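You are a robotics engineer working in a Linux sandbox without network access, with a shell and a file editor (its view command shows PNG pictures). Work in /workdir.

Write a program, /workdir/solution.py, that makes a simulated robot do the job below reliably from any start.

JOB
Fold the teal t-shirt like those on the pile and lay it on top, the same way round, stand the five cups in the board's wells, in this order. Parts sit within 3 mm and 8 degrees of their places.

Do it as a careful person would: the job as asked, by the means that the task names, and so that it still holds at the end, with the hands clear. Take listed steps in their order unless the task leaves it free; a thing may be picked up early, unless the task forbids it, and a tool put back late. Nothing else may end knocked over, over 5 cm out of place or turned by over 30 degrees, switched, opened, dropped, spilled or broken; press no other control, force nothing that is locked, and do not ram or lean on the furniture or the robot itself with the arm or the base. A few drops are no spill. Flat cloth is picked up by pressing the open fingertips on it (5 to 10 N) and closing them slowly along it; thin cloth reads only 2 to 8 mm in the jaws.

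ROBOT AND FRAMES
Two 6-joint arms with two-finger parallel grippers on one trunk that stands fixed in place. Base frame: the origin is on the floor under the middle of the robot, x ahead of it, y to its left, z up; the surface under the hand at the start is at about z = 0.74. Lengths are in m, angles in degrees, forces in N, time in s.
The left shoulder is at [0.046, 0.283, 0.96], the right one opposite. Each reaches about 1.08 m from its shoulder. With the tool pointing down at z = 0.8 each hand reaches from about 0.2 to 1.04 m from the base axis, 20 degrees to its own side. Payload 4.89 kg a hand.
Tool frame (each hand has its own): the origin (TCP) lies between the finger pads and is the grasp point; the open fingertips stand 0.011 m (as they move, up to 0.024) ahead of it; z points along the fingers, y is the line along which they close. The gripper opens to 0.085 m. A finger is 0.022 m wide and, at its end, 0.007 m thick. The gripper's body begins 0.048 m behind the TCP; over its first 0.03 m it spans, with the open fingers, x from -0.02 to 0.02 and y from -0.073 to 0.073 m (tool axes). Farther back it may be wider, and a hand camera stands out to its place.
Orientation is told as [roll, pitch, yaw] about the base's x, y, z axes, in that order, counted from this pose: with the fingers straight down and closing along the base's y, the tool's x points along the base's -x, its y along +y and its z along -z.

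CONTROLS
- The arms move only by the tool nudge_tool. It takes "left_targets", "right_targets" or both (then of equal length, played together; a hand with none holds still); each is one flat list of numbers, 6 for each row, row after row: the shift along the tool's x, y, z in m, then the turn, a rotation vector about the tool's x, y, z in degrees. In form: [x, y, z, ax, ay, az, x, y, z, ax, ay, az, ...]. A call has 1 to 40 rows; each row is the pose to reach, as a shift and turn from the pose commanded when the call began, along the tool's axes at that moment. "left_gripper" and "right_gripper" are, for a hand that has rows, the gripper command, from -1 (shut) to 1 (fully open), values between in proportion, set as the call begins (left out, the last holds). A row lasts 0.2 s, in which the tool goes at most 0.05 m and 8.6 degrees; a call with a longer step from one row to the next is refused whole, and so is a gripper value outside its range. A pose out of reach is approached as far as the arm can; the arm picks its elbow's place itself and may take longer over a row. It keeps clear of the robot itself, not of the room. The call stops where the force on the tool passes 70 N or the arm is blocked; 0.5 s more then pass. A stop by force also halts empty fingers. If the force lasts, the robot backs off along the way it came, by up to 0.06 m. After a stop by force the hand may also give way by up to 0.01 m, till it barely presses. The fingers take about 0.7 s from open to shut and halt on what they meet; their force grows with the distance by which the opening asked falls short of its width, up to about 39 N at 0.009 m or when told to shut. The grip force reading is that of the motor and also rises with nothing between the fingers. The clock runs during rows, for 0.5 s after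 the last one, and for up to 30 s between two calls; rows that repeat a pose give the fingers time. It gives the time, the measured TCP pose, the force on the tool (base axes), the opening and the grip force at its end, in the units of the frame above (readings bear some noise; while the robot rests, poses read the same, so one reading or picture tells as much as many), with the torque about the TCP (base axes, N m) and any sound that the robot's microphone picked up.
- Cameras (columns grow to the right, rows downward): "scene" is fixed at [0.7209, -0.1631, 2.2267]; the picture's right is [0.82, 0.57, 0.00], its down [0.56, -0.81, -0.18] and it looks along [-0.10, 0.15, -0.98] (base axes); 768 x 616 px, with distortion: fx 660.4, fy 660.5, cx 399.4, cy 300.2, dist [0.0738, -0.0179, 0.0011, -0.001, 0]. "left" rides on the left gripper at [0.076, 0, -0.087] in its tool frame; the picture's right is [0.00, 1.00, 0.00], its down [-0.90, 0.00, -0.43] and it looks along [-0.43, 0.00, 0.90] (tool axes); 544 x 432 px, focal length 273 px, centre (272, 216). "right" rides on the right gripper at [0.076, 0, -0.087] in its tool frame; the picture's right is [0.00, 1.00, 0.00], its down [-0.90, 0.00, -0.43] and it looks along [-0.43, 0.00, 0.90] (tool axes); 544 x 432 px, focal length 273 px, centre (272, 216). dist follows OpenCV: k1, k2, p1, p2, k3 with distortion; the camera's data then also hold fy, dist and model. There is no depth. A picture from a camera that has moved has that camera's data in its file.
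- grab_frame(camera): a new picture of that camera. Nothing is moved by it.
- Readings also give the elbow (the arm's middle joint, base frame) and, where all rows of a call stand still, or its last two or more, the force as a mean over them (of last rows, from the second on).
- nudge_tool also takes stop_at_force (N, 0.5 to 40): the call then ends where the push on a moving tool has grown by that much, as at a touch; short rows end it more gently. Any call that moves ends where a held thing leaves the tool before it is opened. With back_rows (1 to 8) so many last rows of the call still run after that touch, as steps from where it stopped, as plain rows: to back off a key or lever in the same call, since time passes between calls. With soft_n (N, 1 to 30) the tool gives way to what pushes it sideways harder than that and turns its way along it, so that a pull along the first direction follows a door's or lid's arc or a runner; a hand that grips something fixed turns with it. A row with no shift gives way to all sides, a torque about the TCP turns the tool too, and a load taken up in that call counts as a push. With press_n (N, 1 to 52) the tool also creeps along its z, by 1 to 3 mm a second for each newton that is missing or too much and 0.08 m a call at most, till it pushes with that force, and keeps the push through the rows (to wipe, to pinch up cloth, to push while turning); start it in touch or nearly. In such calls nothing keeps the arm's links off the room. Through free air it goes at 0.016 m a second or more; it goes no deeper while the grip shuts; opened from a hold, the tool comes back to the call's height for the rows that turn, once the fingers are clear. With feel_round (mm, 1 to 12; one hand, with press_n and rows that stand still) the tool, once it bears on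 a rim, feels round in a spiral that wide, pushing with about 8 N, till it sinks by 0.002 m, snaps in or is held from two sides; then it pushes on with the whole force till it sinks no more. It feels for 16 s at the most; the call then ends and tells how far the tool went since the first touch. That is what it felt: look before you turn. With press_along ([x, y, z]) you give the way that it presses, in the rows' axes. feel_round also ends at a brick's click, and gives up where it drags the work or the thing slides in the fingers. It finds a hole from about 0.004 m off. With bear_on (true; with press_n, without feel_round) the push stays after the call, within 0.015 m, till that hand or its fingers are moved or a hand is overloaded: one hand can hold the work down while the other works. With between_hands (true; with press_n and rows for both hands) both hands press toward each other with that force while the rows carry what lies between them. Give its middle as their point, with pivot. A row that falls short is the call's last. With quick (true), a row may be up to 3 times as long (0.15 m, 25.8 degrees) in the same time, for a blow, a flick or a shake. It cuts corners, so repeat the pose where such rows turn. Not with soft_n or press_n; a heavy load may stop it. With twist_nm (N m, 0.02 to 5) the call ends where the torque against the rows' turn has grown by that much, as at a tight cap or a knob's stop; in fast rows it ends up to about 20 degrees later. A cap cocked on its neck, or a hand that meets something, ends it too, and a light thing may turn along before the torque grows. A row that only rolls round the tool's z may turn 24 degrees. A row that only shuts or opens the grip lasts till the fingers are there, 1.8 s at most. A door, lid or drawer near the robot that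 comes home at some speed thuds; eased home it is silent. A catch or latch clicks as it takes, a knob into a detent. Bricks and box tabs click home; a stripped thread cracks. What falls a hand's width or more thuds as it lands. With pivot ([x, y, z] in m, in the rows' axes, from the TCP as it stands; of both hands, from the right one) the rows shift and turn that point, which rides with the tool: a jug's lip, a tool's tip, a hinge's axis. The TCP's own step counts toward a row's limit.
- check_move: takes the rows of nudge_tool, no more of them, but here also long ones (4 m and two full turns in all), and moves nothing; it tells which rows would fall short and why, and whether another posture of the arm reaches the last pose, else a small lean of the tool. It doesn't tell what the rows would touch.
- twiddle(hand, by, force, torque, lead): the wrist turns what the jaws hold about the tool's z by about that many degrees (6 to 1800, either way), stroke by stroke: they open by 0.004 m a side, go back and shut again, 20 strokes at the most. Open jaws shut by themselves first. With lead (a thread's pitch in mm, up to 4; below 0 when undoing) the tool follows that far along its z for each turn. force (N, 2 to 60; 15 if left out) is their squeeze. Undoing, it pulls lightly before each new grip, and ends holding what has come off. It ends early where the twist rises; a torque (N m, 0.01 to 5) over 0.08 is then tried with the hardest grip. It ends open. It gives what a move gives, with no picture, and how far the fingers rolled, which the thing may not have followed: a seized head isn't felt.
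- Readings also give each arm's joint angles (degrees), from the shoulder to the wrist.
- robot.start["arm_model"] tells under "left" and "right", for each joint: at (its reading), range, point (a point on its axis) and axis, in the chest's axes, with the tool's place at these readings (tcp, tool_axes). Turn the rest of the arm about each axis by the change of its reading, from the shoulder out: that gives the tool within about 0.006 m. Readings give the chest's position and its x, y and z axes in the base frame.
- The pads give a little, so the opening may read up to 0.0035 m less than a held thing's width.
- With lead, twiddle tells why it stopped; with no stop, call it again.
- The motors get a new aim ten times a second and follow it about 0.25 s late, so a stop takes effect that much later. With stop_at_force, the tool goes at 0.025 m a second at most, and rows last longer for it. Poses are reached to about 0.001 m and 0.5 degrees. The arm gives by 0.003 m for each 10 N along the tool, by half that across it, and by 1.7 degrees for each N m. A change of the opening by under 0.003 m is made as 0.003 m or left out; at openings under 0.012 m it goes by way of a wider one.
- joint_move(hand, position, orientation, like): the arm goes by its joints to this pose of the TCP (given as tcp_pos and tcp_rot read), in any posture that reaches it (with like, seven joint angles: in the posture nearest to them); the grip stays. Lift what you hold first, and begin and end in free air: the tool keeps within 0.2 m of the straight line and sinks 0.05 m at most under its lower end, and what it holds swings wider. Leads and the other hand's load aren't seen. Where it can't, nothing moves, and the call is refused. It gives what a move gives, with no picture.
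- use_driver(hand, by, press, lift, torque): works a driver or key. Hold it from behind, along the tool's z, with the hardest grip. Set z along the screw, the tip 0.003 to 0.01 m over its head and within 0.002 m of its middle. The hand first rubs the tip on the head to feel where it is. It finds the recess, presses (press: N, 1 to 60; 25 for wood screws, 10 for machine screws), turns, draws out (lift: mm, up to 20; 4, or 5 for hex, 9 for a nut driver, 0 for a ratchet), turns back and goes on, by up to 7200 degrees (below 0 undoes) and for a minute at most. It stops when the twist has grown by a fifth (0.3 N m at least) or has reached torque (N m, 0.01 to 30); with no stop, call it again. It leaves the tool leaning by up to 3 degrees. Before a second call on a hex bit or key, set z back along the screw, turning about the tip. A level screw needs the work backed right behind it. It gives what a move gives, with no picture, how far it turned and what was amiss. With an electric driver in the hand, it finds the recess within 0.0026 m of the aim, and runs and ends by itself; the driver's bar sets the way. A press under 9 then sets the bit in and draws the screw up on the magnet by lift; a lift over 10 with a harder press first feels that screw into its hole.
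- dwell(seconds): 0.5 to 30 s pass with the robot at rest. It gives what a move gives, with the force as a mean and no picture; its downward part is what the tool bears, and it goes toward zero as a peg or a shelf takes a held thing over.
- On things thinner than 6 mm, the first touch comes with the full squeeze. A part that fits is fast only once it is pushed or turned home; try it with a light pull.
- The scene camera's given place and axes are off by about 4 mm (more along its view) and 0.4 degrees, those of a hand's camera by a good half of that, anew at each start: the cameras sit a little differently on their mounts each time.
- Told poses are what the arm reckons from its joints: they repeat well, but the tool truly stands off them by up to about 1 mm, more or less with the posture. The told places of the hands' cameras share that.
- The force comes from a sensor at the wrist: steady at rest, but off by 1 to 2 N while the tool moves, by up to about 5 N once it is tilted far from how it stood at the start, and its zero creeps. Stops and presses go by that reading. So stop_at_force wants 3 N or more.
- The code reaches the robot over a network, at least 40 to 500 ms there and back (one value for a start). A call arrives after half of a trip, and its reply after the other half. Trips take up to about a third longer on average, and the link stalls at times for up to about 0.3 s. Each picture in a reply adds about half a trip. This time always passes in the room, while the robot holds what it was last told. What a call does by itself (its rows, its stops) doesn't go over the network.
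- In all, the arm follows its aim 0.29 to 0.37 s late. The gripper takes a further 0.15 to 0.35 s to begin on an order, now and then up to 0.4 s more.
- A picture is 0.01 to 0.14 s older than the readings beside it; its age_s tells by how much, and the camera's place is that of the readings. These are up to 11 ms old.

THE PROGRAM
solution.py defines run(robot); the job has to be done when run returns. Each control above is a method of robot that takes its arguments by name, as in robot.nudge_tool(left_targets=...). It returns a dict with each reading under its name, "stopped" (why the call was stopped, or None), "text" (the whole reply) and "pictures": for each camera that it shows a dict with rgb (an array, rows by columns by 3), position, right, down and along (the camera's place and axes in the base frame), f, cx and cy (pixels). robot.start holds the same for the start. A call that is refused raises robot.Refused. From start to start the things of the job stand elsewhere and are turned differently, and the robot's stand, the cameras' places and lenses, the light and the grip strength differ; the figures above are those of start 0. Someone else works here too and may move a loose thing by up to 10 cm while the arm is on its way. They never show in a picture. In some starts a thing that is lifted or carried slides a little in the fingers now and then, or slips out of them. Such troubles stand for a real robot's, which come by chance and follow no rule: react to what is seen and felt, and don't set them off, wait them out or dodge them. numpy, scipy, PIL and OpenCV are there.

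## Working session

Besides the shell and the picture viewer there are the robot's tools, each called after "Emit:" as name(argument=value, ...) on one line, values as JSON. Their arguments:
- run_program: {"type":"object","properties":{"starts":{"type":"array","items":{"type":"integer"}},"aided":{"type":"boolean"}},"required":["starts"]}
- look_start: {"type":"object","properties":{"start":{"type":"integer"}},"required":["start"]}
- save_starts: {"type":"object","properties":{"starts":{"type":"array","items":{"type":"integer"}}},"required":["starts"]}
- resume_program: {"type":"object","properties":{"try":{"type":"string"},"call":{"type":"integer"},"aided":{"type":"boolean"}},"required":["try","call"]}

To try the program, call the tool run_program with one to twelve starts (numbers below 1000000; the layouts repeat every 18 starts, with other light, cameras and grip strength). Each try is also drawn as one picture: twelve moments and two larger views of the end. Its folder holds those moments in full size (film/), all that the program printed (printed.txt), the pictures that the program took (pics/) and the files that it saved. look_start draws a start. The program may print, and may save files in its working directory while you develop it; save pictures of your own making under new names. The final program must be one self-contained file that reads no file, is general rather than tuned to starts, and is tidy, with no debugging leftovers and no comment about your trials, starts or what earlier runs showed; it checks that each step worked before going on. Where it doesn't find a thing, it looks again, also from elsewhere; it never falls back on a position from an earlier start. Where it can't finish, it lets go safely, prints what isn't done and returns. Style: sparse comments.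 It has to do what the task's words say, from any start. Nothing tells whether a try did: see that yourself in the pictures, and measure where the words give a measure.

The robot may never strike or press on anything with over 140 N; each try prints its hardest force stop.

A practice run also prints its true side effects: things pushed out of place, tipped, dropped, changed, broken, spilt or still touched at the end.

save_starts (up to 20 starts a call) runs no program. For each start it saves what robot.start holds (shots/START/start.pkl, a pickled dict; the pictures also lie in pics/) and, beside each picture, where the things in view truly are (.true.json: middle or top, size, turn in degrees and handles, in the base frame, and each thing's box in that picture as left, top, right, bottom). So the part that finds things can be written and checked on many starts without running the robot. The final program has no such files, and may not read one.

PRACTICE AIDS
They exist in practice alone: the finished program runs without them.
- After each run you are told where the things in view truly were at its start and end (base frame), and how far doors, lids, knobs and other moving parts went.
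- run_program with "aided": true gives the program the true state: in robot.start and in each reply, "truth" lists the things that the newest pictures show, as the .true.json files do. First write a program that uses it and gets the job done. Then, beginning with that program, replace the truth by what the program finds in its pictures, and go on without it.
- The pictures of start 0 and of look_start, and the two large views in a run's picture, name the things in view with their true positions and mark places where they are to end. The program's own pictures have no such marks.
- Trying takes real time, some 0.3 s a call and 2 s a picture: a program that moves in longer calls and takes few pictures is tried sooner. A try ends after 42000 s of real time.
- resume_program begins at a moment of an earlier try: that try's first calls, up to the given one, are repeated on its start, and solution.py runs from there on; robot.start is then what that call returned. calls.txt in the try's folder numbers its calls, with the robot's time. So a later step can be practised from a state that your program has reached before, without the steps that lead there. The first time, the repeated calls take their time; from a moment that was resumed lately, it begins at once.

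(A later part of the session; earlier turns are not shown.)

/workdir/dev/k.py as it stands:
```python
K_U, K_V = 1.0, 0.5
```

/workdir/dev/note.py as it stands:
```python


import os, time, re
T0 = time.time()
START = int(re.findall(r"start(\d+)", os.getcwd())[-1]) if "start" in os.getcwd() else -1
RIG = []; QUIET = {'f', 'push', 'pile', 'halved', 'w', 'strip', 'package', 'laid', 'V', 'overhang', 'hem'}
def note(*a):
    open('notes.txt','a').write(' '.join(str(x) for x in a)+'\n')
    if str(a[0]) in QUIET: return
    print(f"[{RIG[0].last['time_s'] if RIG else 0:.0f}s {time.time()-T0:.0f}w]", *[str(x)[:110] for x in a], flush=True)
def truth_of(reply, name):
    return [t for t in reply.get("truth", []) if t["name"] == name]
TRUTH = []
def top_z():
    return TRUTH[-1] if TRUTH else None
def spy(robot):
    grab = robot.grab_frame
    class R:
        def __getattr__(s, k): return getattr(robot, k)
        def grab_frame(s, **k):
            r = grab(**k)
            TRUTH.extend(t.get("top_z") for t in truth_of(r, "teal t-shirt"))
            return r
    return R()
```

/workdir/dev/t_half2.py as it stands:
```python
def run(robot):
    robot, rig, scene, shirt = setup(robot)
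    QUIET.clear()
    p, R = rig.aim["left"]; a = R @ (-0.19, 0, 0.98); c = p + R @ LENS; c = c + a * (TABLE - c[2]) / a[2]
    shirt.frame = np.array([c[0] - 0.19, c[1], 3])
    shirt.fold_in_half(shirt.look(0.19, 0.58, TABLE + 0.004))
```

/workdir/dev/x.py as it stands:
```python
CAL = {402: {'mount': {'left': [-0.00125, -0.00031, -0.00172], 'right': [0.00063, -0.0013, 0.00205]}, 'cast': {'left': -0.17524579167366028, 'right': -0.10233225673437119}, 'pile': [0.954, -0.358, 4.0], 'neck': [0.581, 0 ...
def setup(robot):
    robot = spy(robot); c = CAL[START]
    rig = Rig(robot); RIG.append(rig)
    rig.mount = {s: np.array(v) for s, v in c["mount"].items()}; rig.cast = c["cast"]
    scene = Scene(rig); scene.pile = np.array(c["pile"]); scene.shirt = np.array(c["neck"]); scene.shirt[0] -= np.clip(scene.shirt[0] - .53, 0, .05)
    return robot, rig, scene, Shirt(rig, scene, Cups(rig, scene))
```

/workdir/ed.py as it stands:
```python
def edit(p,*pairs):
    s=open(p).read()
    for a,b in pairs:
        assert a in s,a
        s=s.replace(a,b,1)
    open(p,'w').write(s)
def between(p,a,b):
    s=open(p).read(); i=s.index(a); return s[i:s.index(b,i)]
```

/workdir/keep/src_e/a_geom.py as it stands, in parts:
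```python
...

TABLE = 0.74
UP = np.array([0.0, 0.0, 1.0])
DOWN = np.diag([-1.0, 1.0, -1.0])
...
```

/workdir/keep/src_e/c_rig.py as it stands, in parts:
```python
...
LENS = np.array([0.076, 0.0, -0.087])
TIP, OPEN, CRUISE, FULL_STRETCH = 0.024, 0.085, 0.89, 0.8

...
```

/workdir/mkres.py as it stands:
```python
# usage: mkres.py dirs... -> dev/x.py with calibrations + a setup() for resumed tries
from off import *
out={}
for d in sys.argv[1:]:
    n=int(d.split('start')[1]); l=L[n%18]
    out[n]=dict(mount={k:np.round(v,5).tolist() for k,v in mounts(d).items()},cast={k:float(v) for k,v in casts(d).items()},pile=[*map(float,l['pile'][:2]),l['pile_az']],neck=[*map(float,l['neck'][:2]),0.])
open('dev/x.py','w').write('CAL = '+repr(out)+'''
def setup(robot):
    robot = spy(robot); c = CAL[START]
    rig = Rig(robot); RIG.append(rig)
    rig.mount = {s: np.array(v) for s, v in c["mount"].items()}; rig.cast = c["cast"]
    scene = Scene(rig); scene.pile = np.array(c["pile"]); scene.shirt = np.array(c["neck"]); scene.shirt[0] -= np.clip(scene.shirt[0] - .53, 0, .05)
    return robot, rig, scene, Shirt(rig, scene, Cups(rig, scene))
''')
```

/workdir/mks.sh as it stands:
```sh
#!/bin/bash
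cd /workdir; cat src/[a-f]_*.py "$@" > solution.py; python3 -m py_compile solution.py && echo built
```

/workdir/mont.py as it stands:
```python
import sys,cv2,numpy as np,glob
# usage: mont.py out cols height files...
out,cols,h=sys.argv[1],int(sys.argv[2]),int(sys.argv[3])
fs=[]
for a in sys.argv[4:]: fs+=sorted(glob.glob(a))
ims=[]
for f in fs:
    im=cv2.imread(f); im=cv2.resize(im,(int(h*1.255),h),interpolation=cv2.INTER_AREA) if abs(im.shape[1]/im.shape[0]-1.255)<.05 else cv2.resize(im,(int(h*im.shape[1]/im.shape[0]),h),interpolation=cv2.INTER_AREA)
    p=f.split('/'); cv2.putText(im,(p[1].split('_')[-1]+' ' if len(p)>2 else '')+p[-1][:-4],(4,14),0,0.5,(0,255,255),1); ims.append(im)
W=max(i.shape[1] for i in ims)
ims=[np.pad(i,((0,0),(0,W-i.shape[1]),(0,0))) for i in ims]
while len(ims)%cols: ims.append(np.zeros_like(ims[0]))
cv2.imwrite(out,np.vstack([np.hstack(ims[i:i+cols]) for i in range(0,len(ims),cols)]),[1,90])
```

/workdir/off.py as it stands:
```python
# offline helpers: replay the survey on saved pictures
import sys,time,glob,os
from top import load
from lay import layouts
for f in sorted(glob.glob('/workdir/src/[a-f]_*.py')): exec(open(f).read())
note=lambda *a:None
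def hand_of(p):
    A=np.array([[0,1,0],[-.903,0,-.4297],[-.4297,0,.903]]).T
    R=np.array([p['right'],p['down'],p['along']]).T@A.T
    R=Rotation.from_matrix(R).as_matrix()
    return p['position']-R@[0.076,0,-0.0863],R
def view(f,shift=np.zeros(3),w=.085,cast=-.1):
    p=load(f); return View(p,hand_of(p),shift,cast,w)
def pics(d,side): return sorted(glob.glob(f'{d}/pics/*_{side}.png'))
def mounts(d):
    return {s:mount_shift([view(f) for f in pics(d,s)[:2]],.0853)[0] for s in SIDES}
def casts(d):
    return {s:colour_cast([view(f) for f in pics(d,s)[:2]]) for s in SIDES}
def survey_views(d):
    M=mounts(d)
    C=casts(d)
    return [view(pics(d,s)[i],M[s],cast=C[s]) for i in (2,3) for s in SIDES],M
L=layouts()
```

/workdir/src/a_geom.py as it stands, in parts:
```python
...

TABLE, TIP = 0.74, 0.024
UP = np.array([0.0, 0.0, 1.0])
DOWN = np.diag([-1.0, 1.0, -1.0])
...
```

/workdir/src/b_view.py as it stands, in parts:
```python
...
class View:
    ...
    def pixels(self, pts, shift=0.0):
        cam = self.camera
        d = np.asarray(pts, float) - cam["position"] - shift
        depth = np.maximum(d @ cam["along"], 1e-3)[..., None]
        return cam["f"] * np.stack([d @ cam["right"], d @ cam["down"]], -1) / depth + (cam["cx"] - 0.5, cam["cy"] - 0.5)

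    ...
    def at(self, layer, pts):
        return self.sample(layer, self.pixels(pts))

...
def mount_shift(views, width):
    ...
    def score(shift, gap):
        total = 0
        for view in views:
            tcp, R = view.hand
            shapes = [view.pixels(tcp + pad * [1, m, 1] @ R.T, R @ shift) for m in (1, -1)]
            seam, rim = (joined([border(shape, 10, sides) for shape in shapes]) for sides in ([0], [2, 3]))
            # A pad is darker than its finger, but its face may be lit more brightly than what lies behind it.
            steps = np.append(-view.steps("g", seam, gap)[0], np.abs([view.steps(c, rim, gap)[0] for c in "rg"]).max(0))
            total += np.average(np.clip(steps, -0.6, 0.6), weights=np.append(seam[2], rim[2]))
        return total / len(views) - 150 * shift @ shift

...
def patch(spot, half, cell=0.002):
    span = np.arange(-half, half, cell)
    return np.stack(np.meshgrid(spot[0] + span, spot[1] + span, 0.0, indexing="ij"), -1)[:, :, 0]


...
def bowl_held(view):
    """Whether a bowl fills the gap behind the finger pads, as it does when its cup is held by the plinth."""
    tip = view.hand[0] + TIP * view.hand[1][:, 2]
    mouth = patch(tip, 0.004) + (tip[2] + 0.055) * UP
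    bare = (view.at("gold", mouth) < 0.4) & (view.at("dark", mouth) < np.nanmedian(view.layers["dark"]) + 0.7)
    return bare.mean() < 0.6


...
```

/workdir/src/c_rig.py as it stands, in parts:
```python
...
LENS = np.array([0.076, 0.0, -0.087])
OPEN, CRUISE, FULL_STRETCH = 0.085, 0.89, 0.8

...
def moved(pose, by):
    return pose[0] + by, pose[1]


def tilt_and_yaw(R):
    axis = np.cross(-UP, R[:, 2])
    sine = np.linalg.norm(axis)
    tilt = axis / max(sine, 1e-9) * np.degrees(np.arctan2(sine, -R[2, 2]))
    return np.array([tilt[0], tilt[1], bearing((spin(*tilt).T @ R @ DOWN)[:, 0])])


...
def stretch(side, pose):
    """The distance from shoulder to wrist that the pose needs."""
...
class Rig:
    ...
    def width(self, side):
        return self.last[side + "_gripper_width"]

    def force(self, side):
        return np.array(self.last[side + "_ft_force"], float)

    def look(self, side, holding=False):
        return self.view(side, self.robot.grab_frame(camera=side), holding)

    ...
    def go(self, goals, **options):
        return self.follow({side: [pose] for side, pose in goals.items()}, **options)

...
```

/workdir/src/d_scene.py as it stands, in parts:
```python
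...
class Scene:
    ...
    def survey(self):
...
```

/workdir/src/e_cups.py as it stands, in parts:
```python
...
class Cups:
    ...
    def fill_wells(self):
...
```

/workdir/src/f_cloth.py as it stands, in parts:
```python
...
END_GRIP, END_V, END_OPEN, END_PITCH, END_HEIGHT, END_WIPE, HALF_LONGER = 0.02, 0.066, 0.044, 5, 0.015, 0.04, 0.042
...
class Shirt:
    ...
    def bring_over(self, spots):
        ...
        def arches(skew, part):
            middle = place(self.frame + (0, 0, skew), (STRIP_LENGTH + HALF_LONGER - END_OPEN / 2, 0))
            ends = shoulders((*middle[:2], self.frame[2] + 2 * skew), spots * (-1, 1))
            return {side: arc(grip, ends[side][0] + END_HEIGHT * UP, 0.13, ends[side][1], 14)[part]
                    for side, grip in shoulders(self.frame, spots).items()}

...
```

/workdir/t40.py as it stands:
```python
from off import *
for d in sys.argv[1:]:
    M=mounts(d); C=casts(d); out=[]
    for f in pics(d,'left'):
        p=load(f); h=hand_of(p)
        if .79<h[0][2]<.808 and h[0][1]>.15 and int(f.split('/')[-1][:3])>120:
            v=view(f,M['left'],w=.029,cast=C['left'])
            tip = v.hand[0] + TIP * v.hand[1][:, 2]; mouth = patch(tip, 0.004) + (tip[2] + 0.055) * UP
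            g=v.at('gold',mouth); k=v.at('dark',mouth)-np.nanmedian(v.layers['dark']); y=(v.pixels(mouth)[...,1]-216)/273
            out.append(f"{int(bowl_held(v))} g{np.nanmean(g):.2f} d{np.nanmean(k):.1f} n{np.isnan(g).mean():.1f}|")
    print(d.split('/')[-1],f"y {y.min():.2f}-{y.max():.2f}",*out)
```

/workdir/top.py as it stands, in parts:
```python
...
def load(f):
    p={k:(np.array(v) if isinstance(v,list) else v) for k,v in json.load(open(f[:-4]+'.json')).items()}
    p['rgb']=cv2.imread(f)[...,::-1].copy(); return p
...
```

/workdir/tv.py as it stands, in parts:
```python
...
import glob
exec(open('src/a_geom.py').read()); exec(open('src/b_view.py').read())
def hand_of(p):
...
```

Emit:
resume_program(try="061_start402", call=86)

```text
start 402: the program ran to its end; ended at 169 s after 21 calls; force stops 0; side effects: none; picture: runs/062_start402/film.png
truly, at the start (base frame, m): teal t-shirt middle [0.784, 0.0, 0.742], its own corners (two of the hem, then the upper outer ends) [[1.016, 0.166, 0.742], [1.015, -0.167, 0.742], [0.669, -0.253, 0.743], [0.669, 0.252, 0.743]], the middle of its top edge [0.581, 0.0, 0.742], 100% lying open; prize board middle [0.776, 0.404, 0.75], turned -47.0 degrees; prize cup middle [0.576, -0.291, 0.771], turned 149.0 degrees; prize cup middle [0.565, -0.362, 0.771], turned -77.0 degrees; prize cup middle [0.611, -0.485, 0.771], turned 120.0 degrees; prize cup middle [0.623, -0.361, 0.771], turned -108.0 degrees; prize cup middle [0.564, -0.429, 0.771], turned -89.0 degrees; folded teal t-shirt middle [0.954, -0.358, 0.771], turned -86.0 degrees; folded teal t-shirt middle [0.949, -0.365, 0.75], turned -89.0 degrees
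truly, at the end (base frame, m): teal t-shirt middle [0.795, 0.031, 0.754], its own corners (two of the hem, then the upper outer ends) [[0.862, 0.081, 0.75], [0.861, 0.036, 0.754], [0.857, -0.005, 0.76], [0.825, 0.064, 0.772]], the middle of its top edge [0.917, 0.039, 0.746], 27% lying open; prize board middle [0.776, 0.404, 0.75], turned -47.0 degrees; prize cup middle [0.576, -0.291, 0.771], turned 149.0 degrees; prize cup middle [0.565, -0.362, 0.771], turned -77.0 degrees; prize cup middle [0.611, -0.485, 0.771], turned 120.0 degrees; prize cup middle [0.623, -0.361, 0.771], turned -108.0 degrees; prize cup middle [0.564, -0.429, 0.771], turned -89.0 degrees
[138s 674w] spots [[0.028, 0.062], [0.02, -0.066]]
[138s 674w] strip [0.543 0.013 5.206] 0.419 0.175 0.02 None
[159s 770w] hem 0.087 0.092
[161s 784w] halved [0.0023, 0.0036] None
```

Emit:
resume_program(try="061_start405", call=85)

```text
start 405: the program ran to its end; ended at 191 s after 21 calls; force stops 0; side effects: none; picture: runs/063_start405/film.png
truly, at the start (base frame, m): teal t-shirt middle [0.834, 0.0, 0.742], its own corners (two of the hem, then the upper outer ends) [[1.066, 0.166, 0.742], [1.065, -0.167, 0.742], [0.719, -0.253, 0.743], [0.719, 0.252, 0.743]], the middle of its top edge [0.631, 0.0, 0.742], 100% lying open; prize board middle [0.77, 0.364, 0.75], turned -82.0 degrees; prize cup middle [0.691, -0.348, 0.771], turned -95.0 degrees; prize cup middle [0.765, -0.346, 0.771], turned -140.0 degrees; prize cup middle [0.632, -0.304, 0.771], turned 161.0 degrees; prize cup middle [0.656, -0.508, 0.771], turned -165.0 degrees; prize cup middle [0.712, -0.452, 0.771], turned 139.0 degrees
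truly, at the end (base frame, m): teal t-shirt middle [0.795, 0.029, 0.755], its own corners (two of the hem, then the upper outer ends) [[0.861, 0.05, 0.748], [0.847, -0.03, 0.752], [0.79, 0.018, 0.745], [0.861, 0.072, 0.759]], the middle of its top edge [0.917, 0.016, 0.742], 26% lying open; prize board middle [0.77, 0.364, 0.75], turned -82.0 degrees; prize cup middle [0.691, -0.348, 0.771], turned -95.0 degrees; prize cup middle [0.765, -0.346, 0.771], turned -140.0 degrees; prize cup middle [0.632, -0.304, 0.771], turned 161.0 degrees; prize cup middle [0.656, -0.508, 0.771], turned -165.0 degrees; prize cup middle [0.712, -0.452, 0.771], turned 139.0 degrees
[155s 621w] spots [[0.03, 0.061], [0.02, -0.066]]
[155s 621w] strip [0.591 0.04  4.971] 0.423 0.166 0.016 None
[180s 795w] hem 0.049 0.12
[183s 822w] halved [0.0044, 0.0031] None
```

Emit:
resume_program(try="060_start1089", call=86)

```text
start 1089: the program ran to its end; ended at 161 s after 20 calls; force stops 0; side effects: none; picture: runs/064_start1089/film.png
truly, at the start (base frame, m): teal t-shirt middle [0.834, 0.0, 0.742], its own corners (two of the hem, then the upper outer ends) [[1.066, 0.166, 0.742], [1.065, -0.167, 0.742], [0.719, -0.253, 0.743], [0.719, 0.252, 0.743]], the middle of its top edge [0.631, 0.0, 0.742], 100% lying open; prize board middle [0.77, 0.364, 0.75], turned -82.0 degrees; prize cup middle [0.691, -0.348, 0.771], turned -95.0 degrees; prize cup middle [0.765, -0.346, 0.771], turned -140.0 degrees; prize cup middle [0.632, -0.304, 0.771], turned 161.0 degrees; prize cup middle [0.656, -0.508, 0.771], turned -165.0 degrees; prize cup middle [0.712, -0.452, 0.771], turned 139.0 degrees; folded teal t-shirt middle [0.992, -0.303, 0.771], turned -63.0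 degrees; folded teal t-shirt middle [0.99, -0.311, 0.75], turned -65.0 degrees
truly, at the end (base frame, m): teal t-shirt middle [0.796, 0.065, 0.755], its own corners (two of the hem, then the upper outer ends) [[0.871, 0.104, 0.751], [0.864, 0.068, 0.753], [0.848, 0.037, 0.761], [0.825, 0.103, 0.77]], the middle of its top edge [0.909, 0.088, 0.758], 25% lying open; prize board middle [0.77, 0.364, 0.75], turned -82.0 degrees; prize cup middle [0.691, -0.348, 0.771], turned -95.0 degrees; prize cup middle [0.765, -0.346, 0.771], turned -140.0 degrees; prize cup middle [0.632, -0.304, 0.771], turned 161.0 degrees; prize cup middle [0.656, -0.508, 0.771], turned -165.0 degrees; prize cup middle [0.712, -0.452, 0.771], turned 139.0 degrees
[133s 564w] spots [[0.031, 0.06], [0.02, -0.066]]
[133s 564w] strip [0.593 0.034 8.716] 0.42 0.176 0.016 None
[152s 699w] hem 0.083 0.082
[154s 715w] halved [0.0028, 0.0028] None
```

```bash
cd /workdir; ls runs | tail -4; for d in runs/06[234]_*; do ls $d/pics | grep png | tr '\n' ' '; echo; done; grep -n "K_U\|bowl_held" src/*.py
```

```text
061_start405
062_start402
063_start405
064_start1089
110_left.png 113_left.png 115_right.png 124_left.png 125_right.png 132_left.png 
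111_left.png 115_left.png 116_right.png 125_left.png 126_right.png 133_left.png 
109_left.png 113_left.png 114_right.png 122_left.png 123_right.png 130_left.png 
src/b_view.py:304:def bowl_held(view):
src/e_cups.py:214:        if not bowl_held(rig.look("left")):
src/f_cloth.py:37:    return np.array([(depth + K_U * c, m * (END_V - K_V * c)) for c, m in zip(cut, SIDES.values())])
```

```bash
cd /workdir && cat > t42.py <<'E'
# resumed half folds: first and last left picture, rectified
from off import *
cells=[]
for d in sys.argv[1:]:
    P=pics(d,'left'); row=[]
    for f,xs in ((P[0],np.arange(1.05,.5,-.0016)),(P[-1],np.arange(.98,.636,-.001))):
        p=load(f); v=view(f); s=abs(xs[1]-xs[0]); g=np.stack(np.meshgrid(xs[:343],np.arange(.19,-.11,-s),.75,indexing='ij'),-1)[:,:,0]
        px=v.pixels(g).astype(np.float32); im=cv2.remap(p['rgb'][...,::-1].copy(),px[...,0],px[...,1],cv2.INTER_CUBIC)
        q=im.astype(float); m=(q[...,1]>q[...,2]*1.2); row.append(np.clip(q*125/np.median(q[...,1][m]),0,255).astype(np.uint8))
    row=np.hstack(row); cv2.putText(row,d.split('/')[-1],(4,14),0,.5,(255,0,0),1); cells.append(row)
while len(cells)%3: cells.append(cells[0]*0)
cv2.imwrite('v/m.jpg',np.vstack([np.hstack(cells[i:i+3]) for i in range(0,len(cells),3)]),[1,88])
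E
python3 t42.py runs/06[234]_*
```

```text
(no output)
```

View /workdir/v/m.jpg

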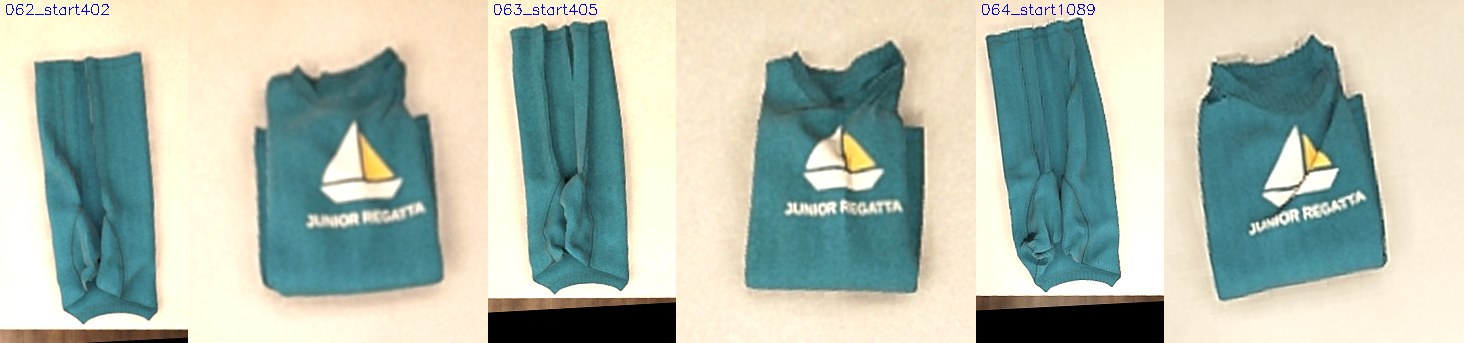

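```bash
cd /workdir && python3 - <<'E'
from ed import edit
edit('src/f_cloth.py',('HALF_LONGER - END_OPEN / 2, 0))','HALF_LONGER - spots[:, 0].min() - END_OPEN / 2, 0))'),('spots * (-1, 1))','spots * (0, 1))'))
E
./mks.sh dev/note.py dev/x.py dev/t_half2.py dev/k.py
```

```text
built
```

Emit:
resume_program(try="060_start1089", call=86)

```text
start 1089: the program ran to its end; ended at 163 s after 20 calls; force stops 0; side effects: none; picture: runs/065_start1089/film.png
truly, at the start (base frame, m): teal t-shirt middle [0.834, 0.0, 0.742], its own corners (two of the hem, then the upper outer ends) [[1.066, 0.166, 0.742], [1.065, -0.167, 0.742], [0.719, -0.253, 0.743], [0.719, 0.252, 0.743]], the middle of its top edge [0.631, 0.0, 0.742], 100% lying open; prize board middle [0.77, 0.364, 0.75], turned -82.0 degrees; prize cup middle [0.691, -0.348, 0.771], turned -95.0 degrees; prize cup middle [0.765, -0.346, 0.771], turned -140.0 degrees; prize cup middle [0.632, -0.304, 0.771], turned 161.0 degrees; prize cup middle [0.656, -0.508, 0.771], turned -165.0 degrees; prize cup middle [0.712, -0.452, 0.771], turned 139.0 degrees; folded teal t-shirt middle [0.992, -0.303, 0.771], turned -63.0 degrees; folded teal t-shirt middle [0.99, -0.311, 0.75], turned -65.0 degrees
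truly, at the end (base frame, m): teal t-shirt middle [0.794, 0.062, 0.756], its own corners (two of the hem, then the upper outer ends) [[0.868, 0.103, 0.75], [0.86, 0.067, 0.752], [0.849, 0.03, 0.761], [0.827, 0.099, 0.774]], the middle of its top edge [0.891, 0.078, 0.777], 24% lying open; prize board middle [0.77, 0.364, 0.75], turned -82.0 degrees; prize cup middle [0.691, -0.348, 0.771], turned -95.0 degrees; prize cup middle [0.765, -0.346, 0.771], turned -140.0 degrees; prize cup middle [0.632, -0.304, 0.771], turned 161.0 degrees; prize cup middle [0.656, -0.508, 0.771], turned -165.0 degrees; prize cup middle [0.712, -0.452, 0.771], turned 139.0 degrees
[133s 2w] spots [[0.029, 0.062], [0.02, -0.066]]
[133s 2w] strip [0.593 0.034 8.783] 0.421 0.176 0.014 None
[152s 125w] hem 0.082 0.083
[154s 137w] halved [0.0038, 0.0035] None
```

Emit:
resume_program(try="061_start405", call=85)

```text
start 405: the program ran to its end; ended at 189 s after 20 calls; force stops 0; side effects: none; picture: runs/066_start405/film.png
truly, at the start (base frame, m): teal t-shirt middle [0.834, 0.0, 0.742], its own corners (two of the hem, then the upper outer ends) [[1.066, 0.166, 0.742], [1.065, -0.167, 0.742], [0.719, -0.253, 0.743], [0.719, 0.252, 0.743]], the middle of its top edge [0.631, 0.0, 0.742], 100% lying open; prize board middle [0.77, 0.364, 0.75], turned -82.0 degrees; prize cup middle [0.691, -0.348, 0.771], turned -95.0 degrees; prize cup middle [0.765, -0.346, 0.771], turned -140.0 degrees; prize cup middle [0.632, -0.304, 0.771], turned 161.0 degrees; prize cup middle [0.656, -0.508, 0.771], turned -165.0 degrees; prize cup middle [0.712, -0.452, 0.771], turned 139.0 degrees
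truly, at the end (base frame, m): teal t-shirt middle [0.8, 0.035, 0.755], its own corners (two of the hem, then the upper outer ends) [[0.863, 0.061, 0.749], [0.858, -0.012, 0.751], [0.81, 0.04, 0.745], [0.859, 0.078, 0.762]], the middle of its top edge [0.919, 0.028, 0.751], 27% lying open; prize board middle [0.77, 0.364, 0.75], turned -82.0 degrees; prize cup middle [0.691, -0.348, 0.771], turned -95.0 degrees; prize cup middle [0.765, -0.346, 0.771], turned -140.0 degrees; prize cup middle [0.632, -0.304, 0.771], turned 161.0 degrees; prize cup middle [0.656, -0.508, 0.771], turned -165.0 degrees; prize cup middle [0.712, -0.452, 0.771], turned 139.0 degrees
[155s 1w] spots [[0.027, 0.062], [0.02, -0.066]]
[155s 1w] strip [0.592 0.04  4.939] 0.423 0.165 0.016 None
[178s 133w] hem 0.059 0.112
[181s 152w] halved [0.0031, 0.0039] None
```

Emit:
resume_program(try="061_start402", call=86)

```text
start 402: the program ran to its end; ended at 168 s after 20 calls; force stops 0; side effects: none; picture: runs/067_start402/film.png
truly, at the start (base frame, m): teal t-shirt middle [0.784, 0.0, 0.742], its own corners (two of the hem, then the upper outer ends) [[1.016, 0.166, 0.742], [1.015, -0.167, 0.742], [0.669, -0.253, 0.743], [0.669, 0.252, 0.743]], the middle of its top edge [0.581, 0.0, 0.742], 100% lying open; prize board middle [0.776, 0.404, 0.75], turned -47.0 degrees; prize cup middle [0.576, -0.291, 0.771], turned 149.0 degrees; prize cup middle [0.565, -0.362, 0.771], turned -77.0 degrees; prize cup middle [0.611, -0.485, 0.771], turned 120.0 degrees; prize cup middle [0.623, -0.361, 0.771], turned -108.0 degrees; prize cup middle [0.564, -0.429, 0.771], turned -89.0 degrees; folded teal t-shirt middle [0.954, -0.358, 0.771], turned -86.0 degrees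; folded teal t-shirt middle [0.949, -0.365, 0.75], turned -89.0 degrees
truly, at the end (base frame, m): teal t-shirt middle [0.796, 0.039, 0.754], its own corners (two of the hem, then the upper outer ends) [[0.858, 0.088, 0.749], [0.859, 0.04, 0.753], [0.861, 0.005, 0.76], [0.829, 0.074, 0.773]], the middle of its top edge [0.918, 0.05, 0.747], 28% lying open; prize board middle [0.776, 0.404, 0.75], turned -47.0 degrees; prize cup middle [0.576, -0.291, 0.771], turned 149.0 degrees; prize cup middle [0.565, -0.362, 0.771], turned -77.0 degrees; prize cup middle [0.611, -0.485, 0.771], turned 120.0 degrees; prize cup middle [0.623, -0.361, 0.771], turned -108.0 degrees; prize cup middle [0.564, -0.429, 0.771], turned -89.0 degrees
[138s 2w] spots [[0.028, 0.062], [0.02, -0.066]]
[138s 2w] strip [0.543 0.013 5.202] 0.419 0.175 0.02 None
[157s 111w] hem 0.094 0.087
[160s 133w] halved [0.0048, 0.0044] None
```

```bash
cd /workdir && python3 t42.py runs/06[567]_*
```

```text
(no output)
```

View /workdir/v/m.jpg

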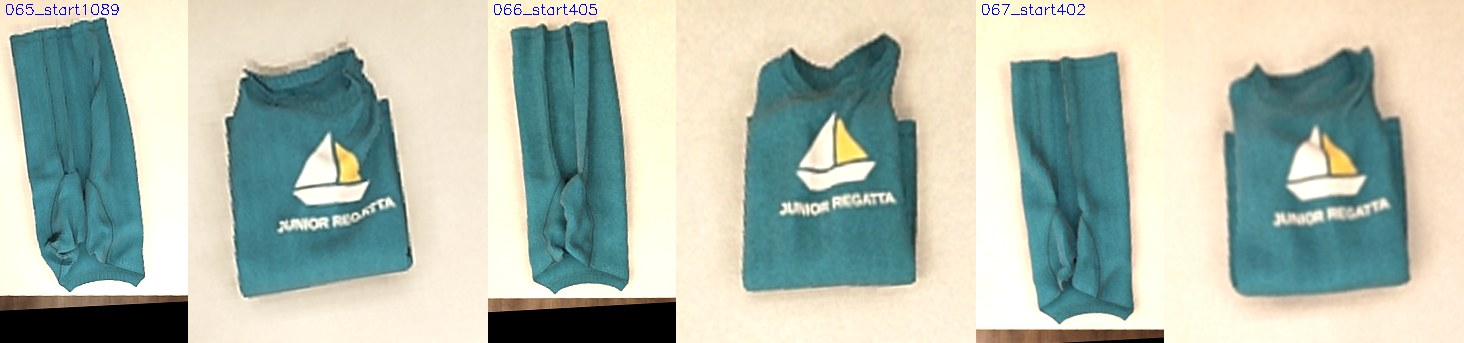

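```bash
cd /workdir && python3 - <<'E'
from ed import edit
edit('src/f_cloth.py',('(depth + K_U * c, m * (END_V - K_V * c))','(depth + c, m * (END_V - c / 2))'))
E
cat > dev/t_hang.py <<'E'
def run(robot):
    rig = Rig(robot); RIG.append(rig)
    scene = Scene(rig); scene.survey()
    cups = Cups(rig, scene)
    take, seat, count = cups.take, cups.seat, []
    def take2(side, pose):
        if side == "left" and count == [1]:
            count.append(2); pose = moved(pose, (0.029 if START % 2 else 0.025) * UP)
        take(side, pose); note("took", side, rig.width(side))
    def seat2(*a):
        count.append(1); seat(*a); note("seated"); raise KeyError
    cups.take, cups.seat = take2, seat2
    with contextlib.suppress(KeyError):
        cups.fill_wells()
E
./mks.sh dev/note.py dev/t_hang.py
```

```text
built
```

Emit:
run_program(starts=[401,402,393,371], aided=true)

```text
start 401: the program ran to its end; ended at 111 s after 61 calls; force stops 0; side effects: none; picture: runs/068_start401/film.png
truly, at the start (base frame, m): teal t-shirt middle [0.684, 0.05, 0.742], its own corners (two of the hem, then the upper outer ends) [[0.916, 0.216, 0.742], [0.915, -0.117, 0.742], [0.569, -0.203, 0.743], [0.569, 0.302, 0.743]], the middle of its top edge [0.481, 0.05, 0.742], 100% lying open; prize board middle [0.749, 0.432, 0.75], turned -172.0 degrees; prize cup middle [0.672, -0.459, 0.771], turned -148.0 degrees; prize cup middle [0.494, -0.184, 0.771], turned -74.0 degrees; prize cup middle [0.643, -0.239, 0.771], turned 59.0 degrees; prize cup middle [0.578, -0.373, 0.771], turned -13.0 degrees; prize cup middle [0.55, -0.438, 0.771], turned 40.0 degrees; folded teal t-shirt middle [0.822, -0.303, 0.771], turned -98.0 degrees; folded teal t-shirt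 middle [0.815, -0.308, 0.75], turned -100.0 degrees
truly, at the end (base frame, m): teal t-shirt middle [0.684, 0.05, 0.742], its own corners (two of the hem, then the upper outer ends) [[0.916, 0.216, 0.742], [0.915, -0.117, 0.742], [0.569, -0.203, 0.743], [0.569, 0.302, 0.743]], the middle of its top edge [0.481, 0.05, 0.742], 100% lying open; prize board middle [0.778, 0.44, 0.75], turned -160.0 degrees; prize cup middle [0.672, -0.459, 0.771], turned -148.0 degrees; prize cup middle [0.814, 0.343, 0.785], turned 110.0 degrees; prize cup middle [0.643, -0.239, 0.771], turned 59.0 degrees; prize cup middle [0.578, -0.373, 0.771], turned -13.0 degrees; prize cup middle [0.55, -0.438, 0.771], turned 40.0 degrees
[37s 33w] took left 0.0293
[45s 45w] gone 0.639921722113503
[45s 45w] the board is no longer where it was 0.0293 0.0484 None
[60s 62w] cups [[0.58, -0.37, 78.21, 0.0], [0.55, -0.44, 38.68, 0.0], [0.64, -0.24, 59.89, 0.0], [0.67, 0.32, 6.55, 0.0], [0.
[93s 81w] took left 0.03
[111s 94w] seated

start 402: the program ran to its end; ended at 165 s after 99 calls; force stops 1, the hardest at 81 N; side effects: none; picture: runs/068_start402/film.png
truly, at the start (base frame, m): teal t-shirt middle [0.784, 0.0, 0.742], its own corners (two of the hem, then the upper outer ends) [[1.016, 0.166, 0.742], [1.015, -0.167, 0.742], [0.669, -0.253, 0.743], [0.669, 0.252, 0.743]], the middle of its top edge [0.581, 0.0, 0.742], 100% lying open; prize board middle [0.776, 0.404, 0.75], turned -47.0 degrees; prize cup middle [0.576, -0.291, 0.771], turned 149.0 degrees; prize cup middle [0.565, -0.362, 0.771], turned -77.0 degrees; prize cup middle [0.611, -0.485, 0.771], turned 120.0 degrees; prize cup middle [0.623, -0.361, 0.771], turned -108.0 degrees; prize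 cup middle [0.564, -0.429, 0.771], turned -89.0 degrees; folded teal t-shirt middle [0.954, -0.358, 0.771], turned -86.0 degrees; folded teal t-shirt middle [0.949, -0.365, 0.75], turned -89.0 degrees
truly, at the end (base frame, m): teal t-shirt middle [0.784, 0.0, 0.742], its own corners (two of the hem, then the upper outer ends) [[1.016, 0.166, 0.742], [1.015, -0.167, 0.742], [0.669, -0.253, 0.743], [0.669, 0.252, 0.743]], the middle of its top edge [0.581, 0.0, 0.742], 100% lying open; prize board middle [0.776, 0.404, 0.75], turned -47.0 degrees; prize cup middle [0.576, -0.291, 0.771], turned 149.0 degrees; prize cup middle [0.565, -0.362, 0.771], turned -77.0 degrees; prize cup middle [0.611, -0.485, 0.771], turned 120.0 degrees; prize cup middle [0.852, 0.475, 0.785], turned -47.0 degrees; prize cup middle [0.564, -0.429, 0.771], turned -89.0 degrees
[29s 30w] took right 0.03
[60s 67w] took left 0.03
[65s 71w] a cup hangs too low to clear the board 0.03 0.0484 None
[79s 87w] cups [[0.57, -0.36, 13.24, 0.0], [0.57, -0.43, 1.66, 0.0], [0.58, -0.29, 60.02, 0.0], [0.91, 0.4, 38.82, 0.0], [0.6
[105s 103w] took left 0.03
[109s 105w] a cup slipped in the fingers 0.0308 0.0484 stopped in row 5 (left hand): the force on the tool passed its limit at 81 N (the readings are from after the 
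[124s 121w] cups [[0.57, -0.36, 13.35, 0.0], [0.56, -0.43, 0.22, 0.0], [0.58, -0.29, 60.66, 0.0], [0.91, 0.4, 41.22, 0.0], [0.6
[151s 137w] took left 0.03
[165s 146w] seated

start 393: the program ran to its end; ended at 138 s after 79 calls; force stops 0; side effects: none; picture: runs/068_start393/film.png
truly, at the start (base frame, m): teal t-shirt middle [0.784, 0.0, 0.742], its own corners (two of the hem, then the upper outer ends) [[1.016, 0.166, 0.742], [1.015, -0.167, 0.742], [0.669, -0.253, 0.743], [0.669, 0.252, 0.743]], the middle of its top edge [0.581, 0.0, 0.742], 100% lying open; prize board middle [0.721, 0.438, 0.75], turned -148.0 degrees; prize cup middle [0.58, -0.315, 0.771], turned 79.0 degrees; prize cup middle [0.677, -0.311, 0.771], turned -143.0 degrees; prize cup middle [0.578, -0.396, 0.771], turned -75.0 degrees; prize cup middle [0.657, -0.463, 0.771], turned -136.0 degrees; prize cup middle [0.585, -0.471, 0.771], turned -57.0 degrees; folded teal t-shirt middle [0.896, -0.373, 0.771], turned -70.0 degrees; folded teal t-shirt middle [0.893, -0.381, 0.75], turned -72.0 degrees
truly, at the end (base frame, m): teal t-shirt middle [0.784, 0.0, 0.742], its own corners (two of the hem, then the upper outer ends) [[1.016, 0.166, 0.742], [1.015, -0.167, 0.742], [0.669, -0.253, 0.743], [0.669, 0.252, 0.743]], the middle of its top edge [0.581, 0.0, 0.742], 100% lying open; prize board middle [0.722, 0.438, 0.75], turned -147.0 degrees; prize cup middle [0.58, -0.315, 0.771], turned 79.0 degrees; prize cup middle [0.779, 0.351, 0.785], turned 122.0 degrees; prize cup middle [0.578, -0.396, 0.771], turned -75.0 degrees; prize cup middle [0.657, -0.463, 0.771], turned -136.0 degrees; prize cup middle [0.585, -0.471, 0.771], turned -57.0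 degrees
[32s 32w] took right 0.0299
[75s 76w] took left 0.0293
[79s 80w] a cup hangs too low to clear the board 0.0287 0.0481 None
[93s 95w] cups [[0.58, -0.39, 14.86, 0.0], [0.58, -0.32, 78.57, 0.0], [0.7, 0.3, 45.0, 0.0], [0.66, -0.46, 43.14, 0.0], [0.59
[121s 110w] took left 0.0299
[138s 123w] seated

start 371: the program ran to its end; ended at 86 s after 61 calls; force stops 0; side effects: none; picture: runs/068_start371/film.png
truly, at the start (base frame, m): teal t-shirt middle [0.784, 0.15, 0.742], its own corners (two of the hem, then the upper outer ends) [[1.016, 0.316, 0.742], [1.015, -0.017, 0.742], [0.669, -0.103, 0.743], [0.669, 0.402, 0.743]], the middle of its top edge [0.581, 0.15, 0.742], 100% lying open; prize board middle [0.865, 0.461, 0.75], turned -93.0 degrees; prize cup middle [0.612, -0.347, 0.771], turned 14.0 degrees; prize cup middle [0.659, -0.251, 0.771], turned 86.0 degrees; prize cup middle [0.623, -0.085, 0.771], turned -12.0 degrees; prize cup middle [0.671, -0.383, 0.771], turned -135.0 degrees; prize cup middle [0.568, -0.124, 0.771], turned -5.0 degrees; folded teal t-shirt middle [0.823, -0.224, 0.771], turned -90.0 degrees; folded teal t-shirt middle [0.818, -0.23, 0.75], turned -93.0 degrees
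truly, at the end (base frame, m): teal t-shirt middle [0.784, 0.15, 0.742], its own corners (two of the hem, then the upper outer ends) [[1.016, 0.316, 0.742], [1.015, -0.017, 0.742], [0.669, -0.103, 0.743], [0.669, 0.402, 0.743]], the middle of its top edge [0.581, 0.15, 0.742], 100% lying open; prize board middle [0.864, 0.492, 0.75], turned -81.0 degrees; prize cup middle [0.612, -0.347, 0.771], turned 14.0 degrees; prize cup middle [0.659, -0.251, 0.771], turned 86.0 degrees; prize cup middle [0.623, -0.085, 0.771], turned -12.0 degrees; prize cup middle [0.671, -0.383, 0.771], turned -135.0 degrees; prize cup middle [0.968, 0.507, 0.785], turned 9.0 degrees
[30s 30w] took left 0.0292
[38s 41w] gone 0.6281345565749236
[38s 41w] the board is no longer where it was 0.0292 0.0483 None
[48s 53w] cups [[0.61, -0.35, 13.7, 0.0], [0.66, -0.25, 85.15, 0.0], [0.67, -0.38, 44.46, 0.0], [0.94, 0.36, -2.52, 0.0], [0.
[72s 69w] took left 0.0299
[86s 80w] seated
```

```bash
cd /workdir && python3 t40.py runs/068_* 2>&1 | grep -v Warn; python3 - <<'E'
from off import *
import subprocess
k=[]
for d in sorted(glob.glob('runs/068_*')):
    fs=[f for f in pics(d,'left') if .79<hand_of(load(f))[0][2]<.808]
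    for f in fs: h=hand_of(load(f)); print(f[5:],h[0].round(3),tilt_and_yaw(h[1]).round(),round(stretch('left',h),3))
    k+=fs[:1]+(fs[1:3] if '402' in d else [])
subprocess.run(['python3','mont.py','v/m.jpg','3','380']+k)
E
awk '$2>95 && $2<116 {printf "%s:%s%s ", $1,$2,substr($4,1,1)}' runs/068_start402/calls.txt; grep -a "81 N" runs/068_start402/notes.txt
```

```text
Traceback (most recent call last):
  File "/workdir/t40.py", line 11, in <module>
    print(d.split('/')[-1],f"y {y.min():.2f}-{y.max():.2f}",*out)
                                ^
NameError: name 'y' is not defined
068_start371/pics/030_left.png [0.96  0.389 0.802] [ -0. -12.  -3.] 0.744
068_start371/pics/032_left.png [0.965 0.463 0.802] [ -1. -12.  -3.] 0.749
068_start371/pics/066_left.png [0.973 0.439 0.802] [  2. -12.   9.] 0.756
068_start371/pics/068_left.png [0.962 0.513 0.803] [  2. -12.   9.] 0.75
068_start393/pics/057_left.png [0.718 0.313 0.801] [  0.  -0. -58.] 0.558
068_start393/pics/090_left.png [0.719 0.314 0.801] [ -0.  -0. -58.] 0.56
068_start393/pics/092_left.png [0.783 0.354 0.801] [ -0.  -0. -58.] 0.618
068_start401/pics/030_left.png [0.697 0.318 0.799] [ -0.   0. -82.] 0.537
068_start401/pics/032_left.png [0.771 0.329 0.8  ] [  0.  -0. -82.] 0.609
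068_start401/pics/068_left.png [0.749 0.318 0.801] [  0.   0. -70.] 0.59
068_start401/pics/070_left.png [0.82  0.344 0.801] [  0.  -0. -70.] 0.655
068_start402/pics/047_left.png [0.898 0.426 0.799] [-0.  0. 42.] 0.733
068_start402/pics/080_left.png [0.897 0.426 0.801] [-0. -0. 43.] 0.731
068_start402/pics/114_left.png [0.897 0.426 0.801] [-0. -0. 43.] 0.731
068_start402/pics/116_left.png [0.848 0.481 0.801] [-0. -0. 43.] 0.684
56:95.3n 57:96.6n 58:96.8g 59:98.5n 60:102.0n 61:103.8n 62:105.3n 63:106.6n 64:106.8g 65:108.6n 66:110.5n 67:112.0n 68:114.5n a cup slipped in the fingers 0.0308 0.0484 stopped in row 5 (left hand): the force on the tool passed its limit at 81 N (the readings are from after the stop); the commanded pose is now the measured one
```

View /workdir/v/m.jpg

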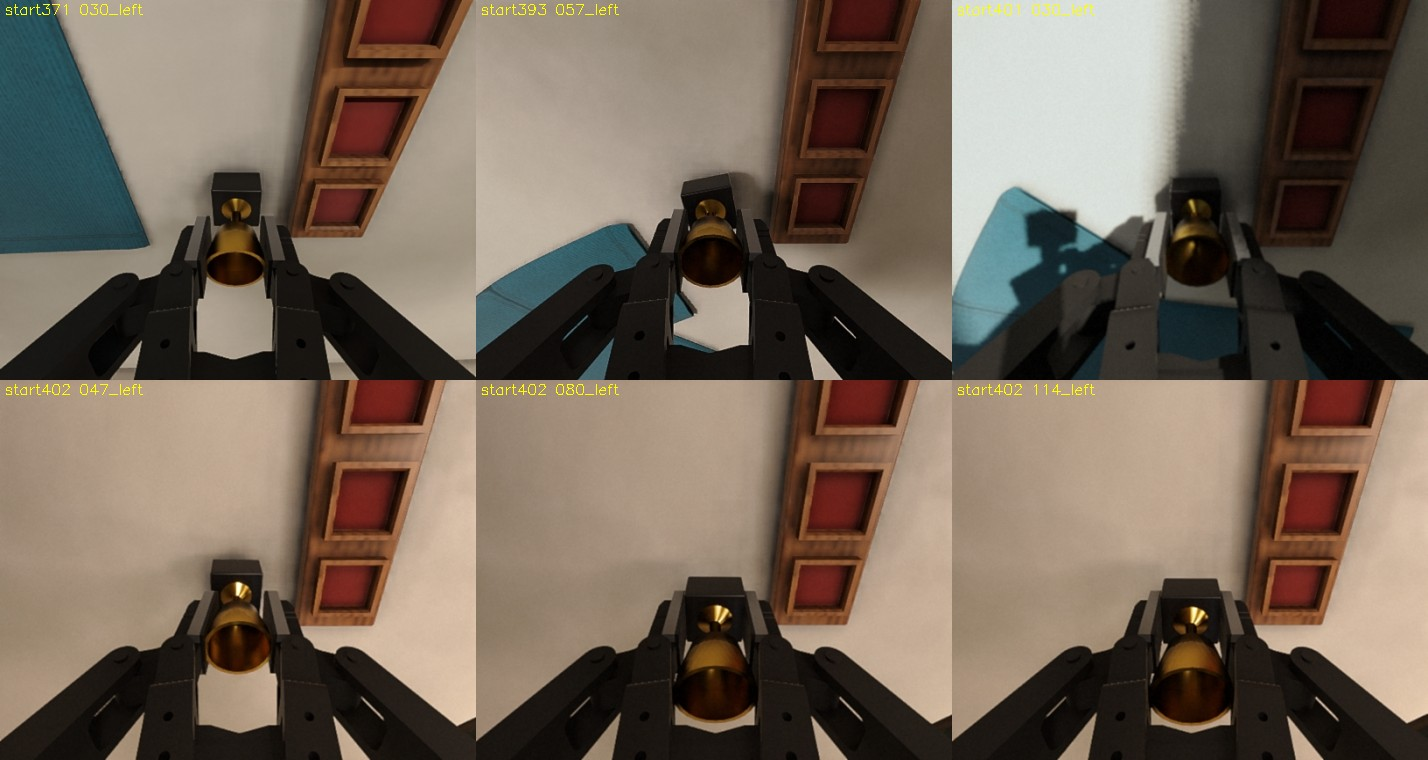

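```bash
cd /workdir && python3 - <<'E'
from ed import edit
edit('src/b_view.py',('''    tip = view.hand[0] + TIP * view.hand[1][:, 2]
    mouth = patch(tip, 0.004) + (tip[2] + 0.055) * UP
    bare = (view.at("gold", mouth) < 0.4) & (view.at("dark", mouth) < np.nanmedian(view.layers["dark"]) + 0.7)
    return bare.mean() < 0.6
''','''    tcp, R = view.hand
    return not np.nanmean(view.at("gold", tcp + (patch((0, 0), 0.005) - 0.029 * UP) @ R.T)) < 0.4
'''))
edit('src/c_rig.py',('OPEN, CRUISE, FULL_STRETCH = 0.085, 0.89, 0.8','TIP, OPEN, CRUISE, FULL_STRETCH = 0.024, 0.085, 0.89, 0.8'))
edit('src/a_geom.py',('TABLE, TIP = 0.74, 0.024\n','TABLE = 0.74\n'))
E
cat > t40.py <<'E'
from off import *
for d in sys.argv[1:]:
    M=mounts(d); C=casts(d); out=[]; y=np.zeros(1)
    for f in pics(d,'left'):
        p=load(f); h=hand_of(p)
        if .79<h[0][2]<.808 and h[0][1]>.15:
            v=view(f,M['left'],w=.029,cast=C['left']); tcp,R=v.hand
            mouth=tcp + (patch((0, 0), 0.005) - 0.029 * UP) @ R.T
            g=v.at('gold',mouth); y=(v.pixels(mouth)[...,1]-216)/273
            out.append(f"{np.nanmean(g):.2f}"+(f"/{np.isnan(g).mean():.1f}" if np.isnan(g).any() else ""))
    print(d.split('/')[-1],f"y {y.min():.2f}-{y.max():.2f}:",*out)
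E
python3 t40.py runs/068_* runs/061_* runs/054_* runs/053_*
python3 mkres.py runs/068_start402; cat > dev/t_x.py <<'E'
def run(robot):
    robot, rig, scene, shirt = setup(robot)
    p, R = rig.aim["left"]
    print(rig.force("left"), rig.width("left"))
    rig.go({"left": (np.array([0.848, 0.481, p[2]]), R)}, step=0.025, hold=1)
    print(rig.last["text"][:900])
    rig.look("left")
E
./mks.sh dev/note.py dev/x.py dev/t_x.py
```

```text
068_start371 y 0.49-0.55: 0.03 0.03 1.00 1.00
068_start393 y 0.46-0.53: 0.01 0.98 0.98
068_start401 y 0.49-0.55: 0.00 0.00 0.86 0.92
068_start402 y 0.47-0.53: 0.08 1.00 1.00 1.00
061_start390 y 0.51-0.58: 0.99 0.98 1.00 0.98 1.00
061_start392 y 0.48-0.54: 1.00 1.00 1.00 1.00 1.00
061_start393 y 0.46-0.53: 0.98 0.96 0.98 1.00 0.94
061_start395 y 0.50-0.56: 1.00 1.00 1.00 1.00 1.00
061_start396 y 0.46-0.53: 1.00 1.00 1.00 1.00 1.00
061_start397 y 0.48-0.55: 1.00 1.00 1.00 1.00 1.00
061_start398 y 0.49-0.56: 1.00 1.00 1.00 0.99 1.00
061_start401 y 0.49-0.55: 0.80 0.84 0.79 0.88 0.87
061_start402 y 0.47-0.53: 1.00 1.00 1.00 0.85 1.00 1.00
061_start403 y 0.43-0.50: 1.00 1.00 1.00 1.00 1.00
061_start404 y 0.51-0.58: 1.00 1.00 1.00 1.00 1.00
061_start405 y 0.49-0.55: 1.00 1.00 1.00 1.00 1.00
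054_start370 y 0.50-0.56: 1.00/0.2 1.00/0.2 1.00/0.2 1.00/0.2 1.00/0.2
054_start371 y 0.49-0.55: 1.00 1.00 1.00 1.00 1.00
054_start372 y 0.53-0.59: 0.99 0.98 0.96 0.99 0.99
054_start373 y 0.52-0.58: 1.00 1.00 1.00 1.00 1.00
054_start374 y 0.49-0.55: 1.00 1.00 1.00 1.00 1.00
054_start376 y 0.48-0.54: 1.00 1.00 1.00 1.00 1.00
054_start377 y 0.49-0.55: 1.00 1.00 1.00 1.00 1.00
054_start380 y 0.47-0.53: 1.00 1.00 1.00 0.99 0.99
054_start381 y 0.51-0.58: 0.99 1.00 1.00 0.99 1.00
054_start382 y 0.50-0.56: 1.00 0.98 0.97 1.00 0.98
054_start385 y 0.48-0.54: 1.00 1.00 1.00 1.00 1.00
054_start387 y 0.00-0.00:
053_start1061 y 0.48-0.54: 0.99 0.98 0.97 0.97 0.98
053_start367 y 0.50-0.56: 1.00 1.00 1.00 1.00 1.00
053_start9025 y 0.50-0.56: 1.00 1.00 0.99 1.00 1.00
053_start9029 y 0.50-0.56: 1.00 1.00 0.99 0.98 0.95
built
```

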